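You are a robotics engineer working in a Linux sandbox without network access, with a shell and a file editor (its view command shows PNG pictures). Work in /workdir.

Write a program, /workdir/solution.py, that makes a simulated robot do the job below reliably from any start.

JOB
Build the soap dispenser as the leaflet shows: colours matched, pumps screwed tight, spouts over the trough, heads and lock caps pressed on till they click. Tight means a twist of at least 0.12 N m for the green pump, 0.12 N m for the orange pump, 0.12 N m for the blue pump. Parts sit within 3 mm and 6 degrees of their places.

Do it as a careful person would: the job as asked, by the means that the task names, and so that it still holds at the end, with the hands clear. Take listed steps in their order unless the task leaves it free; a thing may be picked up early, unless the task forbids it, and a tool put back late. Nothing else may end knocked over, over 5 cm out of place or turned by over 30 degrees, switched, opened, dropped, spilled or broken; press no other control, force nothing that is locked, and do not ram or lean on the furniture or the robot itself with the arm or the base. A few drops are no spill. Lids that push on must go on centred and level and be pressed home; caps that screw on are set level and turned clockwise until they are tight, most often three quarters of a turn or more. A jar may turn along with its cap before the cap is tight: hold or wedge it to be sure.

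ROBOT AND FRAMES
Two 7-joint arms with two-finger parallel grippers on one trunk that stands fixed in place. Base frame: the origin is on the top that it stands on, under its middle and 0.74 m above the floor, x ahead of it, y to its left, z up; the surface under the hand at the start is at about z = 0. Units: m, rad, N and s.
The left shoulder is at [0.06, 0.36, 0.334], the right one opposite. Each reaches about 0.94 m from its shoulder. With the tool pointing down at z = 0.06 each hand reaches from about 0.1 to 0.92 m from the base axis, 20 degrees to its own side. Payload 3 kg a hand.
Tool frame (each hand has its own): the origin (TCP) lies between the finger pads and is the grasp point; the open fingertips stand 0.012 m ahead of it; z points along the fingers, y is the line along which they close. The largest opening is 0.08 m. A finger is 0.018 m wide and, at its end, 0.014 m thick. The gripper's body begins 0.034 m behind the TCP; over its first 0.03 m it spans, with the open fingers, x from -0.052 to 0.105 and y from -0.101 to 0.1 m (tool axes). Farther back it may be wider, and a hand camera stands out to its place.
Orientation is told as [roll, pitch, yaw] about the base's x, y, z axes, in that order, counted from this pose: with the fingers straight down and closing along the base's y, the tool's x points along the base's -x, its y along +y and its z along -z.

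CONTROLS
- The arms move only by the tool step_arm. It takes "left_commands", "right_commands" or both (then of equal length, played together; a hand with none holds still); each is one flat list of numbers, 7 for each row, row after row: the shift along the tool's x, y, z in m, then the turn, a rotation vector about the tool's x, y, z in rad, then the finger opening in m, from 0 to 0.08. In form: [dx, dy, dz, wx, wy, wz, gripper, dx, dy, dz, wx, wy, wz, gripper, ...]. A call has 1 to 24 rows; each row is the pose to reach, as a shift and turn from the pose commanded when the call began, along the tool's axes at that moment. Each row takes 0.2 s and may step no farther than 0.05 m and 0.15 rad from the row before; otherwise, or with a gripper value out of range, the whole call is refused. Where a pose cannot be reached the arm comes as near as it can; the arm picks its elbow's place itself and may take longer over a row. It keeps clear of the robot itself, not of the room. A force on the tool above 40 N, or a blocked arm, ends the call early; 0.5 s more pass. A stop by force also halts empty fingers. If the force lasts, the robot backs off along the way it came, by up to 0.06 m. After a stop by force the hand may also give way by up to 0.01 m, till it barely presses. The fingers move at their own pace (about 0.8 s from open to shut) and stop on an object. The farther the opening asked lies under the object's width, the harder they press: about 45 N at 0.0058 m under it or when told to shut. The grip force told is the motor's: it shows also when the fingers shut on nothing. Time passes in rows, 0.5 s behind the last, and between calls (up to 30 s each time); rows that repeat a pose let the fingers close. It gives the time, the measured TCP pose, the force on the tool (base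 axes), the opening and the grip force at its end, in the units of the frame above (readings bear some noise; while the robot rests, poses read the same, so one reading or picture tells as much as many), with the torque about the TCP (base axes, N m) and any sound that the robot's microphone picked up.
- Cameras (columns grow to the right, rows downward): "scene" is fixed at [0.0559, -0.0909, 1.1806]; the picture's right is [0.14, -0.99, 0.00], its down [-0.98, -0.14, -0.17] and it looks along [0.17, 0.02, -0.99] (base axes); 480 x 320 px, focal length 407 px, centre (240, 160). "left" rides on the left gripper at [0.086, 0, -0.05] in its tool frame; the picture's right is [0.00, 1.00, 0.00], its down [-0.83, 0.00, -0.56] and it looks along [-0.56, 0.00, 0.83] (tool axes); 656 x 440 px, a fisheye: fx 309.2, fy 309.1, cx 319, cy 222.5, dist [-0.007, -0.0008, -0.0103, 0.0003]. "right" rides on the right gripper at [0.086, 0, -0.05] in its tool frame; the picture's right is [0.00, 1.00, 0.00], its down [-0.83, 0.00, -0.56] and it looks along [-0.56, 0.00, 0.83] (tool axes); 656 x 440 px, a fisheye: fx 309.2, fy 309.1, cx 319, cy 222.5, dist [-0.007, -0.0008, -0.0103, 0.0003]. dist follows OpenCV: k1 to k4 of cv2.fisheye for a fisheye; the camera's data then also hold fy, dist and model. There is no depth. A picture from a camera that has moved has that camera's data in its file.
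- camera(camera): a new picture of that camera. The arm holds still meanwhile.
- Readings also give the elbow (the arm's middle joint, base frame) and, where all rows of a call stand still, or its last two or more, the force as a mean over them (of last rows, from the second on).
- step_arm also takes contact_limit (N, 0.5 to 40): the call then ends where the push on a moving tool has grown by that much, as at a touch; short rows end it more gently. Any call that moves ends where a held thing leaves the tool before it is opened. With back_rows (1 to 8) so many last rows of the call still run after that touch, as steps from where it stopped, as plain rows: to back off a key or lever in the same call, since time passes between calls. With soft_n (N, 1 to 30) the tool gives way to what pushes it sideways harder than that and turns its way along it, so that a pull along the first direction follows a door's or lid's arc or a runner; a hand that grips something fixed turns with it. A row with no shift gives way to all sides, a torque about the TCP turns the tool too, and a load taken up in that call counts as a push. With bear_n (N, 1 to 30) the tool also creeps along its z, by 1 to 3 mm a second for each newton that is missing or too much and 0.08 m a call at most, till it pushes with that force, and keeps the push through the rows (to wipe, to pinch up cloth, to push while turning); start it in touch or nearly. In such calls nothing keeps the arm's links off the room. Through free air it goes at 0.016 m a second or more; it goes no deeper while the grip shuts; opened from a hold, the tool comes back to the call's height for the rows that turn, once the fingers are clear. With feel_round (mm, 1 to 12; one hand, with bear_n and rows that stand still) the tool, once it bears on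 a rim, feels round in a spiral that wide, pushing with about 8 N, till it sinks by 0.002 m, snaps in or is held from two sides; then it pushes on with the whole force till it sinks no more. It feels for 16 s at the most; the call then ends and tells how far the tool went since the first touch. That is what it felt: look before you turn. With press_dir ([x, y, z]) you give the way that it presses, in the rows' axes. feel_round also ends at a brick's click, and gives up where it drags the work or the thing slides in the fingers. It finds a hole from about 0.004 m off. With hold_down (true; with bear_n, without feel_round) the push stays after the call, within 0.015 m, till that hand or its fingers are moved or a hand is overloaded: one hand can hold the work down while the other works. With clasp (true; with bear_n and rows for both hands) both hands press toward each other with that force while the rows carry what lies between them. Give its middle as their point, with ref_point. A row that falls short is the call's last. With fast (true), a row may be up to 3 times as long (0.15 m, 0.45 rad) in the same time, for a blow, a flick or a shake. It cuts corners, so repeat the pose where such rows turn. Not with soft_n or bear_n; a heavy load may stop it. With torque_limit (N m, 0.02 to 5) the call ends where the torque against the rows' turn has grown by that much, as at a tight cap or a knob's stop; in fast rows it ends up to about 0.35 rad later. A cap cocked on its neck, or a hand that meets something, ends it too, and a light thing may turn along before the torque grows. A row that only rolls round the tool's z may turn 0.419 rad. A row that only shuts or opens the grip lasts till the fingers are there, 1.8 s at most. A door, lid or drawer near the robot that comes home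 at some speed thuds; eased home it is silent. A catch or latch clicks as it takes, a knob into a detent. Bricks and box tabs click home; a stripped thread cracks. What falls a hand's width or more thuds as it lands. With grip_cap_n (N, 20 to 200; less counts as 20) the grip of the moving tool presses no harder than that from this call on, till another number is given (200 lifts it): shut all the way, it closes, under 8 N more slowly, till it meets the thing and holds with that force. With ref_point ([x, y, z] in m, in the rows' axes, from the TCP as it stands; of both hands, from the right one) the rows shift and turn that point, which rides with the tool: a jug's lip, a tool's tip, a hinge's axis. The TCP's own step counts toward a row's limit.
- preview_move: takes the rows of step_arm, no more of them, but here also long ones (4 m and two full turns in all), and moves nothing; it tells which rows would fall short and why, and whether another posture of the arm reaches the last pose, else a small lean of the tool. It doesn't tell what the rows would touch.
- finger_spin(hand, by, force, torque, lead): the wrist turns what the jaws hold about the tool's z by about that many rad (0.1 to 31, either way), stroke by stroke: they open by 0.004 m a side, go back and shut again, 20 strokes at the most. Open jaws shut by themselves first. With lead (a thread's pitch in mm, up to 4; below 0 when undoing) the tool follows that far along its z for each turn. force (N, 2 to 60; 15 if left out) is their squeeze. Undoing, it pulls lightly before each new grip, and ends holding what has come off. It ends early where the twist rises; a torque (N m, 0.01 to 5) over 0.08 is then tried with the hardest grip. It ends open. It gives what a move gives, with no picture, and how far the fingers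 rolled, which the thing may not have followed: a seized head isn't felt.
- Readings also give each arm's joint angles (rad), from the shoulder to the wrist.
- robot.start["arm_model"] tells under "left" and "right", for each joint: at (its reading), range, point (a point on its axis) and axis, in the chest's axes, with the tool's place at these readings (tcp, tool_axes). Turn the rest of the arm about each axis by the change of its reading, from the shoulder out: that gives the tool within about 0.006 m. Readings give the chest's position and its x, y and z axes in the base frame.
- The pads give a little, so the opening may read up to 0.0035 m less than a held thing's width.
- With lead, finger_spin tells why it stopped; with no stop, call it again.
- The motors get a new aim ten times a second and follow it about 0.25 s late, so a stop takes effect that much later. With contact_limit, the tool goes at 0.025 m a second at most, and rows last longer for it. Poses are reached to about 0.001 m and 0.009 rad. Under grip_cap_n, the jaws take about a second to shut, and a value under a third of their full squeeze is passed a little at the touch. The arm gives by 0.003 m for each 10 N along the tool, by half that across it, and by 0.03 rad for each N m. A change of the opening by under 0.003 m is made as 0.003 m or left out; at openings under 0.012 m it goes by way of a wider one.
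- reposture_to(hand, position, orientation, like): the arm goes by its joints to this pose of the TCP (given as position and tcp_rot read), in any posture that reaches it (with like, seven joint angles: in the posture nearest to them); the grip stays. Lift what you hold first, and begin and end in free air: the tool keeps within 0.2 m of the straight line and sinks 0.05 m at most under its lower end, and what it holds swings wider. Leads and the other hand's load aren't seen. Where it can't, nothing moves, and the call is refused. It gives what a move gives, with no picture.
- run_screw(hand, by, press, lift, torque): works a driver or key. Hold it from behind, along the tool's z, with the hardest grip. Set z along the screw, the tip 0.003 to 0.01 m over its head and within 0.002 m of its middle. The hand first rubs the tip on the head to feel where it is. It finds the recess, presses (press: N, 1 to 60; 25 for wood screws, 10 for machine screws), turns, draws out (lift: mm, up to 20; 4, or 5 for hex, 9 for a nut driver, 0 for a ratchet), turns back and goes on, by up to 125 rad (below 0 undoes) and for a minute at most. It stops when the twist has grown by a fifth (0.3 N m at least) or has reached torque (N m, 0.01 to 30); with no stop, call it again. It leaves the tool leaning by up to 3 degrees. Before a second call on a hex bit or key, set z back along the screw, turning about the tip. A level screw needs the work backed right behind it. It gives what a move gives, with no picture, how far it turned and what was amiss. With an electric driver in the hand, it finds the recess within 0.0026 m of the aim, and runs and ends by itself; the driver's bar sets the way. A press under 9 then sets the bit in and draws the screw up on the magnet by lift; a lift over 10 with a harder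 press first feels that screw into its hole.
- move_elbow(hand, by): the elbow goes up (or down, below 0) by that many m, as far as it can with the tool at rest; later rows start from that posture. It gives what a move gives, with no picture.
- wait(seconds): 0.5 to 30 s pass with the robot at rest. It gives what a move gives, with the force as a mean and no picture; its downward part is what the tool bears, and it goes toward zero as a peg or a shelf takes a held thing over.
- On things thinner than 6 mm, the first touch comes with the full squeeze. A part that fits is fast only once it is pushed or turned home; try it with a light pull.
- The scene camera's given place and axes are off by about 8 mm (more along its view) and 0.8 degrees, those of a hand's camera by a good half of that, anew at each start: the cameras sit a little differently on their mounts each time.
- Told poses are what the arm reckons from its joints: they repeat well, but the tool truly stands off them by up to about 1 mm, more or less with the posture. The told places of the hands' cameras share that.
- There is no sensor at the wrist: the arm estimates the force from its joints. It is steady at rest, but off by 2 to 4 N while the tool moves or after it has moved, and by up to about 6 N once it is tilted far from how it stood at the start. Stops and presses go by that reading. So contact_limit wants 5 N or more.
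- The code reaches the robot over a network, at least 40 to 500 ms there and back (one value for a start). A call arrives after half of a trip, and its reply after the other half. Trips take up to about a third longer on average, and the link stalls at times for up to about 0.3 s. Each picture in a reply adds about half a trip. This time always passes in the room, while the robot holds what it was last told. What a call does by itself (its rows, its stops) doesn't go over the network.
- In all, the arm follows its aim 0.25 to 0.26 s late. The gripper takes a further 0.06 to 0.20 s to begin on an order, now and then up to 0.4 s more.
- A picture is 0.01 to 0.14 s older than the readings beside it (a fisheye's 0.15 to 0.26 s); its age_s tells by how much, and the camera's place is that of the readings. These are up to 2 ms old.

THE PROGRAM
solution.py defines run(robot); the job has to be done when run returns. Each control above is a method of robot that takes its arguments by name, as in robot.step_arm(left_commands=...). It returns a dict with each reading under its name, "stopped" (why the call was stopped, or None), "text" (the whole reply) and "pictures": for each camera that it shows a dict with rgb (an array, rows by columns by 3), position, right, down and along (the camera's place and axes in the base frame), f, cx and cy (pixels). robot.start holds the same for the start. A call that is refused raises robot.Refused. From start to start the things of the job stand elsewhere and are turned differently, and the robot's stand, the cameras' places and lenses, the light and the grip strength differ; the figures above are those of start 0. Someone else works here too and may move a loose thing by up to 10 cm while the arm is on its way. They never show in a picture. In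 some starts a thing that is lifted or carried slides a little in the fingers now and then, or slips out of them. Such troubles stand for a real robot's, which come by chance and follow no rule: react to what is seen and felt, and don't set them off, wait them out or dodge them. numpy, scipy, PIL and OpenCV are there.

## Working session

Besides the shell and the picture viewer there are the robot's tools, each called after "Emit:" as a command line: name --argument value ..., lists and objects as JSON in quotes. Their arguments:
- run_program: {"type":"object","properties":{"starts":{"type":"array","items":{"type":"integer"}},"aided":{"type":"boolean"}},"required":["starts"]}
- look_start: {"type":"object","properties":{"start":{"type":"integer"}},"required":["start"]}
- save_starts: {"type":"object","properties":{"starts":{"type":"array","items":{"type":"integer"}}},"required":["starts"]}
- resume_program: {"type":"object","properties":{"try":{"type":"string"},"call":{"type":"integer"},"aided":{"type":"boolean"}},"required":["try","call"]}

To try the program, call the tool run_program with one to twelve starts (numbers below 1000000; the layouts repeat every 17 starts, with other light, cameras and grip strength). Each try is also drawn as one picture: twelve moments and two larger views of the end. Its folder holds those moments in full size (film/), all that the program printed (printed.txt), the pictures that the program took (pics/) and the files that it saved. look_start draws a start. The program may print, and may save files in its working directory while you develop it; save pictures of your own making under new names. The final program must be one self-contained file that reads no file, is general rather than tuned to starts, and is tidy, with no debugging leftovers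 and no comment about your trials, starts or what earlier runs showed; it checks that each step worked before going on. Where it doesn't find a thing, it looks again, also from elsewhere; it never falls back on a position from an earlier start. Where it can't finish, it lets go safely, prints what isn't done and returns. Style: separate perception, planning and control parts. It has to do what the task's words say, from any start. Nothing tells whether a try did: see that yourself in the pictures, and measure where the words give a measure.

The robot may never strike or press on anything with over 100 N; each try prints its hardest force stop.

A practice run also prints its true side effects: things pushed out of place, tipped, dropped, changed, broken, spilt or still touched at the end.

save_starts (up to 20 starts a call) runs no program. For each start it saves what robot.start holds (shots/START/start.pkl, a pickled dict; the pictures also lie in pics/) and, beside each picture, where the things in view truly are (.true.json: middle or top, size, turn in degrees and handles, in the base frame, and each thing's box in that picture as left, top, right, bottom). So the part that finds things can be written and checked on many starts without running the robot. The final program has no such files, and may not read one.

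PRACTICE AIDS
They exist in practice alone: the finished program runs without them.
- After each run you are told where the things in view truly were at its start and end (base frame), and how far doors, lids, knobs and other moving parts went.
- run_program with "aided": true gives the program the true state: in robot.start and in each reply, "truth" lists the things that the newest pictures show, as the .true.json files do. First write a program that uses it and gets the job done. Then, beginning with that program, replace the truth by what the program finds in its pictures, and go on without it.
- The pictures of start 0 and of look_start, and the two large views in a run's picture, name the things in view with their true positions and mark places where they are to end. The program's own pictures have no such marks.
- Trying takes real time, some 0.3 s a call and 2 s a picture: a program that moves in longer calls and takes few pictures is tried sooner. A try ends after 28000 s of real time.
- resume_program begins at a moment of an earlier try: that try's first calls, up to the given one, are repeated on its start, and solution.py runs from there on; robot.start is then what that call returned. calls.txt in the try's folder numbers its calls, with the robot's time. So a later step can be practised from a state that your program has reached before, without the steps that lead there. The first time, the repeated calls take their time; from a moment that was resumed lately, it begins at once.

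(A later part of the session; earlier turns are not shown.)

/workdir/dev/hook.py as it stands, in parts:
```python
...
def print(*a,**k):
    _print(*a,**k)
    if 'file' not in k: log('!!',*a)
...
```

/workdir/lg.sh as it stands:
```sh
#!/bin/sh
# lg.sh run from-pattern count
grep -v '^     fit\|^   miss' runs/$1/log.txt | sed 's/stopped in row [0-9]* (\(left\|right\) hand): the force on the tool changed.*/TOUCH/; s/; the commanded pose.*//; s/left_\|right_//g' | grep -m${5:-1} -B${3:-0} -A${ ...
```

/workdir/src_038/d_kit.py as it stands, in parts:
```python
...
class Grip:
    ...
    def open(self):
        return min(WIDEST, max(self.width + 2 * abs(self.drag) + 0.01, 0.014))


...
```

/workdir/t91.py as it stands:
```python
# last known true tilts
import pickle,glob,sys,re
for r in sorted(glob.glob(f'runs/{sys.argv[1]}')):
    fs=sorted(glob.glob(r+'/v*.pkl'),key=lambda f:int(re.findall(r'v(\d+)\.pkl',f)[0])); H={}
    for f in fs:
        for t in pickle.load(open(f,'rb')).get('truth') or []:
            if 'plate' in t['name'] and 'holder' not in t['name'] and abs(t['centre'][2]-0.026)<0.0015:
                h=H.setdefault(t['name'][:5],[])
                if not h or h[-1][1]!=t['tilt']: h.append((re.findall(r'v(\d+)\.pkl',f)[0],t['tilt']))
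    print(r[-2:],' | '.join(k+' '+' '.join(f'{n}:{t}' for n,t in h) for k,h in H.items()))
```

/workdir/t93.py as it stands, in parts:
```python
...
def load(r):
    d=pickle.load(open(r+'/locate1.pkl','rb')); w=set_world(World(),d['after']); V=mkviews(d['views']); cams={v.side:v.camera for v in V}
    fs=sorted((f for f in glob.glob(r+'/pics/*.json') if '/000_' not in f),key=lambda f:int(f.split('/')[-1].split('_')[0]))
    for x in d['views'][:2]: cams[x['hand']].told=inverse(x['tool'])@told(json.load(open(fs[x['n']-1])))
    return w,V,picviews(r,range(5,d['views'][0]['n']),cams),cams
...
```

```bash
cd /workdir; cat t27.py; cat t29.py; cat t83.py; cat sl.py; for d in runs/038_*; do echo "== $d"; grep -v '^$' $d/printed.txt | cut -c1-110 | head -20; done
```

```text
from lib import *
run=sys.argv[1]; ims=[]
for a in sys.argv[2:]:
    n,k=a.split(':')[:2]; half=int(a.split(':')[2]) if a.count(':')>1 else 70
    v,w=lv(run,int(n)); 
    p=w.parts[int(k.strip('g'))]; P=w.goal(p) if k.endswith('g') else p.pose
    ims.append(crop(v,apply(P,p.kind.shape.outline.poses[0,:3,3]),half,400,a,[(EdgeScan(p,P,v,w.besides(p),2).points,(255,0,255))]))
sheet(ims,4)
from lib import *
run=sys.argv[1]; ims=[]
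for n in sys.argv[2:]:
    v,w=lv(run,int(n)); im=cv2.resize(bright(v)[::-1,::-1],None,fx=0.75,fy=0.75,interpolation=cv2.INTER_AREA); cv2.putText(im,n,(3,16),0,0.6,(0,255,255)); ims.append(im)
sheet(ims,3)
# recalibration + locate on logged surveys: run[:n,n..]
from lib import *
import lib
def loc(w,V):
    got={}; fa,st=lib.find_again,lib.stays
    def spy(f0):
        def spy(world,survey,thing):
            f=f0(world,survey,thing); got[thing]=f; return f
        return spy
    lib.find_again=spy(fa); lib.stays=spy(st); t0=time.time(); doubt=locate(w,V); lib.find_again=fa; lib.stays=st
    return doubt,f'{len(V)} {time.time()-t0:.0f}s '+' '.join(f"{t.kind.name.split()[-1][:4]}{'?'*(t in doubt)}{f.support*100 if f else -1:.0f}" for t,f in got.items())
for run in sys.argv[1:]:
    run,_,ns=run.partition(':'); i=int(run.split('start')[1])
    d=pickle.load(open(f'runs/{run}/locate1.pkl','rb')); w=set_world(World(),d['after']); V=mkviews(d['views'])
    e0=np.median([err(i,t)[0] for t in w.parts]); t0=time.time()
    marks=[t for t in w.things if t.kind not in (LEAFLET,CRADLE,PLATE,CAP)]
    A=Adjustment(marks,V,w.besides(*marks)); r=A.refine(); t1=time.time()-t0
    doubt,s=loc(w,V)
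    print(run,f'{t1:.0f}s {r:.2f} err {e0:.1f}->{np.median([err(i,t)[0] for t in w.parts]):.1f}',s,'|',errs(i,w),flush=True)
    M={v.side:v.camera.mount for v in V}
    for n in filter(None,ns.split(',')):
        d=pickle.load(open(f'runs/{run}/locate{n}.pkl','rb')); w=set_world(World(),d['before']); V=mkviews([dict(v,mount=M[v['hand']]) for v in d['views']])
        doubt,s=loc(w,V); print('   ',n,s,'moved',[f'{t} {distance(t.pose,P)*1000:.0f} tilt{np.degrees(tilt_of(t.pose)):.0f}' for t,(P,_) in zip(w.fixtures+w.parts,d['before']['things']) if distance(t.pose,P)>0.006],flush=True)
import re,sys,glob
for f in sorted(glob.glob(f'runs/{sys.argv[1]}_start*/log.txt')):
    out=[];cur=''
    for l in open(f):
        m=re.match(r'== t=([\d.]+) .* take (.*?) (left|right) grip#(-?\d+)',l)
        if m: cur=m[2].replace('name ','').replace('lock ','').replace('pump head','head').split()[-1]+'#'+m[4]; first=True
        if 'took True' in l: out.append(cur)
        m=re.search(r'hand v(\d+) before T\[(.*?)\] yaw(\S+) tilt(\d+)/(\d+)',l)
        if m:
            t=[float(x) for x in m[2].split(',')]
            if max(map(abs,t))>2.6 or abs(int(m[4])-int(m[5]))>2: out[-1]+=f'(v{m[1]} {t} tilt{m[4]}/{m[5]})'
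        if 'left the tool' in l and l.startswith('     t='): out[-1]+=' DROP@'+l.split()[0][2:]+l.split()[1]
    print(f.split('start')[1][:-8],' '.join(out))
== runs/038_start63
blue name plate: the blue name plate did not stay as it was put
blue bottle: the blue bottle did not stay as it was put
lock bar: the lock bar is not where it was
the dispenser is built
== runs/038_start64
orange name plate: the orange name plate did not stay as it was put
trough: the stand is not where it was
trough: the stand is not where it was
the dispenser is built
== runs/038_start65
orange name plate: the orange name plate did not stay as it was put
blue bottle: the blue bottle has slipped out of the fingers
blue bottle: no hand can get at it
blue bottle: no hand can get at it
blue bottle: no hand can get at it
blue bottle: no hand can get at it
blue bottle: no hand can get at it
blue bottle: no hand can get at it
blue bottle: no hand can get at it
blue bottle: no hand can get at it
blue bottle: no hand can get at it
blue bottle: no hand can get at it
blue bottle: no hand can get at it
not done: blue bottle, lock bar, lock cap, lock cap, green pump, orange pump, blue pump, green pump head, oran
== runs/038_start66
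green name plate: the green name plate has slipped out of the fingers
trough: the trough did not stay as it was put
trough: the trough did not stay as it was put
trough: no hand can get at it
trough: no hand can get at it
trough: the stand is not where it was
blue pump head: the blue pump head has slipped out of the fingers
the dispenser is built
== runs/038_start67
trough: the trough did not stay as it was put
lock bar: it does not go into its seat
the dispenser is built
== runs/038_start68
trough: the trough did not stay as it was put
the dispenser is built
== runs/038_start69
green name plate: the left arm finds no free path
a view is left out: the left arm finds no free path
orange name plate: the orange name plate did not stay as it was put
orange name plate: no hand can get at it
orange name plate: the orange name plate did not stay as it was put
orange name plate: the fingers missed it
orange name plate: the orange name plate is not where it was
orange name plate: the orange name plate is not where it was
orange name plate: the orange name plate is not where it was
orange name plate: the orange name plate is not where it was
orange name plate: the orange name plate is not where it was
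orange name plate: the orange name plate is not where it was
orange name plate: the orange name plate is not where it was
orange name plate: the orange name plate is not where it was
not done: orange name plate, blue name plate, trough, green bottle, orange bottle, blue bottle, lock bar, lock
== runs/038_start70
green pump head: the green pump head is not where it was
the dispenser is built
== runs/038_start71
orange name plate: the orange name plate did not stay as it was put
blue name plate: the blue name plate did not stay as it was put
blue name plate: the fingers missed it
blue name plate: the right arm finds no free path
trough: the trough did not stay as it was put
trough: the trough did not stay as it was put
the dispenser is built
== runs/038_start72
orange name plate: the orange name plate did not stay as it was put
trough: the stand is not where it was
orange pump head: the orange pump head is not where it was
the dispenser is built
== runs/038_start73
trough: the trough did not stay as it was put
lock bar: it does not go into its seat
lock bar: the lock bar has slipped out of the fingers
lock cap: the lock cap is not where it was
orange pump: the stand is not where it was
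blue pump head: the blue pump head has slipped out of the fingers
blue pump head: it does not go into its seat
blue pump head: it does not go into its seat
a view is left out: the right arm finds no free path
blue pump head: the blue pump head did not stay as it was put
blue pump head: the blue pump head is not where it was
blue pump head: the blue pump head is not where it was
blue pump head: the blue pump head is not where it was
blue pump head: no hand can get at it
blue pump head: the blue pump head is not where it was
blue pump head: the blue pump head is not where it was
blue pump head: the blue pump head is not where it was
blue pump head: the blue pump head is not where it was
not done: blue pump head
== runs/038_start74
green name plate: the green name plate did not stay as it was put
lock cap: the lock cap is not where it was
the dispenser is built
```

```bash
cd /workdir; python t91.py '03[78]_*'; python - <<'E'
import pickle
d=pickle.load(open('runs/038_start68/v60.pkl','rb'))
for t in d['truth']: print(t)
E
```

```text
51 green 57:0 | orang 62:6 82:7 | blue  67:0
52 
53 green 44:1 50:0 | orang 50:1 55:0 | blue  55:0
54 green 66:0 | orang 71:0
55 green 47:0 | orang 52:0 | blue  57:0
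56 
57 green 39:0 | orang 44:1 55:0 | blue  55:0
58 green 44:0 | orang 49:1 74:0 | blue  74:1 79:0
59 green 39:0 | orang 44:0 | blue  49:1 54:0
60 orang 319:1 324:0 | blue  500:1 505:0
61 green 44:0 | blue  54:0
62 green 163:0 | orang 168:0 | blue  173:5 209:6 239:7 245:8
63 green 44:0 | orang 51:0 | blue  58:0
64 green 44:0 | orang 51:1 76:0 | blue  76:1 110:0 168:1 170:0
65 green 44:6 83:7 | orang 51:0 | blue  76:0
66 green 60:1 67:0 | orang 67:1 74:0 | blue  74:0
67 green 46:0 | orang 53:0 | blue  60:0
68 green 44:7 106:8 | orang 51:0 | blue  58:1 65:0
69 green 51:4
70 green 44:0 | orang 51:0 | blue  58:0
71 green 51:0 | orang 58:4 144:1 145:0 | blue  81:9 131:0 137:1 144:0
72 green 39:0 | orang 46:0 | blue  78:0
73 green 39:5 101:8 | orang 46:0 | blue  53:1 60:0 270:1
74 green 39:0 | orang 69:0 | blue  76:0
{'name': 'dispenser stand', 'centre': [0.287, -0.115, 0.054], 'size': [0.252, 0.121, 0.107], 'yaw': -98.0, 'tilt': 0, 'foot_top_z': [0.0, 0.107]}
{'name': 'green square bottle', 'centre': [0.342, 0.374, 0.051], 'size': [0.046, 0.046, 0.102], 'yaw': -97.0, 'tilt': 0, 'foot_top_z': [0.0, 0.102]}
{'name': 'green name plate', 'centre': [0.285, -0.047, 0.026], 'size': [0.044, 0.004, 0.032], 'yaw': 82.0, 'tilt': 7, 'foot_top_z': [0.01, 0.042]}
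{'name': 'orange square bottle', 'centre': [0.157, 0.097, 0.051], 'size': [0.046, 0.046, 0.102], 'yaw': 57.0, 'tilt': 0, 'foot_top_z': [0.0, 0.102]}
{'name': 'orange name plate', 'centre': [0.278, -0.114, 0.026], 'size': [0.044, 0.004, 0.032], 'yaw': 82.0, 'tilt': 0, 'foot_top_z': [0.01, 0.042]}
{'name': 'blue square bottle', 'centre': [0.544, 0.278, 0.051], 'size': [0.046, 0.046, 0.102], 'yaw': 27.0, 'tilt': 0, 'foot_top_z': [0.0, 0.102]}
{'name': 'blue name plate', 'centre': [0.269, -0.179, 0.026], 'size': [0.044, 0.004, 0.032], 'yaw': 82.0, 'tilt': 1, 'foot_top_z': [0.01, 0.042]}
{'name': 'lock bar', 'centre': [0.58, 0.451, 0.003], 'size': [0.248, 0.046, 0.006], 'yaw': -45.0, 'tilt': 0, 'foot_top_z': [0.0, 0.006]}
{'name': 'drip trough', 'centre': [0.419, 0.169, 0.009], 'size': [0.19, 0.032, 0.017], 'yaw': -95.0, 'tilt': 0, 'foot_top_z': [0.0, 0.017]}
{'name': 'green pump', 'centre': [0.377, -0.501, 0.076], 'size': [0.032, 0.032, 0.103], 'yaw': -84.0, 'tilt': 0, 'foot_top_z': [0.024, 0.127]}
{'name': 'green pump head', 'centre': [0.209, -0.626, 0.01], 'size': [0.023, 0.064, 0.02], 'yaw': -15.0, 'tilt': 0, 'foot_top_z': [0.0, 0.02]}
{'name': 'orange pump', 'centre': [0.362, -0.362, 0.076], 'size': [0.032, 0.032, 0.103], 'yaw': -84.0, 'tilt': 0, 'foot_top_z': [0.024, 0.127]}
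{'name': 'orange pump head', 'centre': [0.466, -0.326, 0.01], 'size': [0.023, 0.064, 0.02], 'yaw': 48.0, 'tilt': 0, 'foot_top_z': [0.0, 0.02]}
{'name': 'blue pump', 'centre': [0.369, -0.431, 0.076], 'size': [0.032, 0.032, 0.103], 'yaw': -84.0, 'tilt': 0, 'foot_top_z': [0.024, 0.127]}
{'name': 'blue pump head', 'centre': [0.193, -0.505, 0.009], 'size': [0.023, 0.064, 0.02], 'yaw': -110.0, 'tilt': 22, 'foot_top_z': [-0.013, 0.031]}
{'name': 'lock cap', 'centre': [0.261, 0.046, 0.01], 'size': [0.019, 0.019, 0.019], 'yaw': 110.0, 'tilt': 0, 'foot_top_z': [0.0, 0.019]}
```

```bash
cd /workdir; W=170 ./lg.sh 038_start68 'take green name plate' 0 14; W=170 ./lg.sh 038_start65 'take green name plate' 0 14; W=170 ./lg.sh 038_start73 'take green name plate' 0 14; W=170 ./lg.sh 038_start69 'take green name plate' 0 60
```

```text
== t=253.5 cpu=95 take green name plate right grip#18 1.0+0.4+0.4 
       green name plate True T[-0.7, -0.9, 0.0] yaw-0.8 tilt0/0
       green name plate True T[-0.8, -0.7, 0.0] yaw0.3 tilt0/0
   took True w=0.0033
   hand v42 before T[-1.5, 0.2, -1.7] yaw-0.4 tilt3/0 after T[-2.1, 0.2, 0.5] yaw-0.4 tilt3/0 d=[0.6 0.0 -2.2|-0.0 0.0 -0.0]
       stand True T[1.3, 0.4, 0.5] yaw-0.3 tilt0/0
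   hand v43 before T[-1.9, -0.4, -0.1] yaw-0.4 tilt3/0 after T[-1.6, -0.4, 1.3] yaw-0.4 tilt3/0 d=[-0.3 -0.0 -1.4|0.0 0.0 -0.0]
       stand True T[1.6, 0.1, 0.5] yaw-0.3 tilt0/0
   touch [0.2 -0.3 4.0|0.0 -0.1 0.1] short=0.004
   seated [0.2 -0.3 4.0|0.0 -0.1 0.1] fast=False
   inseat v46 green name plate True [0.0 -0.9 -0.3|-7.5 -0.5 -0.4] 0.82/308 T[-0.5, 1.4, -0.2] yaw-0.3 tilt7/0
== t=319.4 cpu=101 take orange name plate right grip#1 0.3+0.1+0.4 
       orange name plate True T[-1.1, -0.3, 0.0] yaw1.2 tilt0/0
       orange name plate True T[-1.1, -0.7, 0.0] yaw0.7 tilt0/0
   took True w=0.0033
== t=267.2 cpu=101 take green name plate right grip#40 2.6+1.4+1.0 
       green name plate True T[-0.1, 0.2, 0.0] yaw-0.2 tilt0/0
       green name plate True T[-0.1, 0.5, 0.0] yaw0.2 tilt0/0
   took True w=0.0432
   hand v42 before T[-0.0, 2.2, -2.4] yaw1.2 tilt2/0 after T[-0.0, 2.1, -2.3] yaw1.2 tilt2/0 d=[0.0 0.2 -0.1|0.0 -0.0 0.0]
       stand True T[0.2, -0.3, 0.5] yaw0.0 tilt0/0
   hand v43 before T[0.4, 1.6, -2.3] yaw1.2 tilt2/0 after T[0.4, 1.4, -2.1] yaw1.2 tilt2/0 d=[0.0 0.2 -0.2|-0.0 -0.0 0.0]
       stand True T[0.3, 0.1, 0.5] yaw-0.0 tilt0/0
     t=323.0 z=60.2 F=[-1.9  1.1  0.4] Tz=-0.17 w=0.043  TOUCH
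   touch [-0.4 -0.0 12.5|0.1 -0.0 -0.2] short=0
     t=334.3 z=49.1 F=[-1.1  0.3  1.8] Tz=-0.10 w=0.043  stopped in row 5 (right hand): it sank and bears again, or is held from two sides
   seated [0.4 -3.9 1.4|-0.1 0.0 -1.4] fast=False
   inseat v46 green name plate True [0.3 0.3 0.3|5.5 0.5 0.1] 0.81/310 T[0.9, -1.8, -0.2] yaw-0.0 tilt6/0
== t=354.5 cpu=114 take orange name plate left grip#1 0.3+2.1+0.7 
       orange name plate True T[0.9, -1.0, 0.0] yaw-1.2 tilt0/0
== t=193.3 cpu=93 take green name plate right grip#0 0.0+0.1+1.2 
       green name plate True T[0.1, 0.4, 0.0] yaw-0.5 tilt0/0
       green name plate True T[0.1, 0.2, 0.0] yaw0.3 tilt0/0
   took True w=0.0034
   hand v37 before T[0.5, 0.0, 0.6] yaw-0.3 tilt0/0 after T[0.4, 0.0, 0.4] yaw-0.3 tilt0/0 d=[0.0 0.0 0.2|0.0 -0.0 0.0]
       stand True T[-1.0, 0.5, 0.5] yaw-0.1 tilt0/0
   hand v38 before T[0.3, -0.1, 0.0] yaw-0.3 tilt0/0 after T[0.4, -0.1, 0.0] yaw-0.3 tilt0/0 d=[-0.1 0.0 -0.0|-0.0 0.0 0.0]
       stand True T[-1.2, 0.1, 0.5] yaw-0.1 tilt0/0
     t=267.5 z=49.6 F=[ 0.1 -0.1 -0.2] Tz=-0.12 w=0.0034  TOUCH
   touch [-0.3 -0.0 9.8|0.0 -0.2 0.2] short=0.004
     t=271.0 z=42.1 F=[ 0.  -1.7  0.7] Tz=-0.22 w=0.0034  stopped in row 5 (right hand): it sank and bears again, or is held from two sides
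   seated [-1.2 -0.1 3.9|0.8 0.2 0.1] fast=False
   inseat v41 green name plate True [-1.4 -0.6 0.1|-5.4 -1.3 -0.0] 0.75/287 T[-1.9, 1.0, -0.2] yaw-0.1 tilt5/0
== t=297.1 cpu=110 take orange name plate right grip#4 0.6+0.2+0.8 
       orange name plate True T[0.7, -0.0, 0.0] yaw1.6 tilt0/0
== t=267.3 cpu=153 take green name plate left grip#1 0.3+2.1+0.1 RELAY [420.0 700.0 0.0|0.0 0.0 -45.0]
       green name plate True T[-0.4, -0.7, 0.0] yaw0.4 tilt0/0
       green name plate True T[-0.2, -0.8, 0.0] yaw0.3 tilt0/0
   took True w=0.0032
   ** v41 orange name plate [0.158 0.571 0.022] -> [0.153 0.571 0.022] yaw -88.0->-89.0 tilt 17
   hand v41 before T[-0.9, 0.5, 0.9] yaw0.3 tilt0/0 after T[-0.9, 0.5, 1.0] yaw0.3 tilt0/0 d=[0.0 0.0 -0.1|-0.0 -0.0 -0.0]
   hand v42 before T[-0.2, 0.3, -0.0] yaw0.3 tilt0/0 after T[-0.0, 0.3, 0.1] yaw0.3 tilt0/0 d=[-0.2 0.0 -0.1|0.0 -0.0 0.0]
     t=351.6 z=30.8 F=[1.1 0.2 1.8] Tz=0.14 w=0.0032  TOUCH
       green name plate True T[-0.4, -0.9, 0.0] yaw0.9 tilt0/0
== t=358.8 cpu=339 take green name plate left grip#-1 2.3+0.1+2.5 
       green name plate True T[1.6, 0.4, 0.0] yaw0.6 tilt0/0
       green name plate True T[1.7, 0.2, 0.0] yaw0.0 tilt0/0
   took True w=0.0427
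!! green name plate: the left arm finds no free path
== t=421.8 recover False
   seek True [260.7 298.5 0.0|0.0 0.0 -89.9] T[-1.5, 1.3, 0.5] yaw-0.1 tilt0/0
   recovered t=453.3 cpu=364
   REFUSED left from [-0.559, -0.571, 0.899, -2.759, 1.979, 2.898, 2.26] to [-0.506, -0.135, 0.79, -2.748, 2.466, 3.587, 1.58] other [0.01, -0.55, -0.0, -1.75, -0.0, 1.2,
   hand v49 before T[0.2, -0.0, -0.8] yaw0.1 tilt0/0 after T[0.2, 0.1, -0.7] yaw0.1 tilt0/0 d=[-0.0 -0.1 -0.1|0.0 0.0 0.0]
       stand True T[-2.0, 0.7, 0.5] yaw-0.2 tilt0/0
   hand v50 before T[-0.5, 0.6, 0.1] yaw0.6 tilt0/0 after T[-0.5, 0.6, 0.1] yaw0.6 tilt0/0 d=[-0.0 -0.0 0.0|-0.0 -0.0 0.0]
       stand True T[-2.0, 1.1, 0.5] yaw-0.2 tilt0/0
     t=500.1 z=59.4 F=[1.1 1.1 0.8] Tz=0.27 w=0.0427  TOUCH
   touch [-0.1 -0.1 10.1|-0.0 0.0 -0.4] short=0
     t=504.1 z=49.5 F=[2.  2.8 2. ] Tz=0.26 w=0.0427  stopped in row 5 (left hand): it sank and bears again, or is held from two sides
   seated [-1.9 -0.7 0.3|0.4 0.3 -0.3] fast=False
     t=516.3 z=140.6 F=[ 0.9  1.8 -1.1] Tz=0.00 w=0.0797  out of reach
!! a view is left out: the left arm finds no free path
   inseat v52 green name plate True [0.1 -0.1 -0.3|2.5 -0.3 0.0] 0.78/160 T[-2.0, -0.2, -0.2] yaw-0.2 tilt4/0
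== t=531.6 cpu=403 take orange name plate left grip#43 3.2+0.7+0.4 
       orange name plate True T[-0.2, 4.3, 0.0] yaw-0.3 tilt17/0
       orange name plate True T[-0.3, 4.2, 0.0] yaw0.2 tilt17/0
   took True w=0.0427
   hand v55 before T[-0.7, -4.2, -0.5] yaw0.7 tilt16/0 after T[-0.7, -0.7, 0.3] yaw0.7 tilt16/0 d=[-0.0 -3.6 -0.8|0.0 0.0 0.0]
       stand True T[0.7, 0.4, 0.5] yaw-0.0 tilt0/0
   hand v56 before T[-0.9, -1.1, -0.0] yaw0.2 tilt16/0 after T[-0.9, -0.3, 0.1] yaw0.2 tilt16/0 d=[0.0 -0.8 -0.1|-0.0 -0.0 -0.0]
       stand True T[1.2, 0.3, 0.5] yaw0.1 tilt0/0
     t=576.4 z=57.6 F=[0.  4.2 2.5] Tz=0.67 w=0.0427  TOUCH
   touch [0.4 -0.4 8.9|-0.1 0.1 -0.1] short=0
     t=600.2 z=49.3 F=[-1.2  4.8  2.9] Tz=0.55 w=0.0427  stopped in row 5 (left hand): it sank and bears again, or is held from two sides
   seated [-2.5 -7.7 0.7|-1.0 0.3 -0.4] fast=False
   inseat v59 orange name plate False [-0.3 -0.0 -7.8|-1.4 2.0 0.1] 0.44/232 T[-0.8, -15.2, -8.2] yaw3.1 tilt112/0
!! orange name plate: the orange name plate did not stay as it was put
== t=618.4 recover False
   fallen orange name plate [257.8 303.0 -5.1|4.2 -6.2 -86.8] 0.51/324 askew=True T[0.5, -18.0, 9.4] yaw0.0 tilt112/7
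locate 3 18 doubt [] moved ['orange name plate[257.8 303.0 -5.1|4.2 -6.2 -86.8]']
   recovered t=705.3 cpu=426
!! orange name plate: no hand can get at it
== t=705.3 recover True
   fallen orange name plate [254.4 302.9 17.1|-73.0 -70.6 75.6] 0.66/462 askew=True T[0.2, -1.4, 1.4] yaw-0.8 tilt112/92
locate 4 18 doubt [] moved ['orange name plate[254.4 302.9 17.1|-73.0 -70.6 75.6]']
   recovered t=819.3 cpu=460
== t=819.3 cpu=472 take orange name plate right grip#64 4.5+0.7+2.2 RELAY [340.0 -340.0 2.0|-84.9 35.2 -35.2]
       orange name plate True T[0.2, 2.3, 4.1] yaw-0.4 tilt112/114
   took False w=0.0796
== t=857.1 cpu=487 take orange name plate right grip#52 4.5+1.0+2.1 RELAY [300.0 -260.0 2.0|-69.3 69.3 -69.3]
       orange name plate True T[0.0, 1.6, 3.0] yaw-0.1 tilt112/114
       orange name plate True T[0.2, 1.8, 2.9] yaw-0.2 tilt112/114
   took True w=0.0427
   hand v99 before T[0.5, 2.0, 2.1] yaw0.8 tilt88/90 after T[0.5, 0.5, -0.1] yaw0.8 tilt88/90 d=[0.0 1.5 2.2|0.0 0.0 -0.0]
   hand v100 before T[-0.8, -0.0, -0.3] yaw0.8 tilt88/90 after T[-0.8, -0.1, -0.2] yaw0.8 tilt88/90 d=[0.0 0.0 -0.0|-0.0 0.0 0.0]
```

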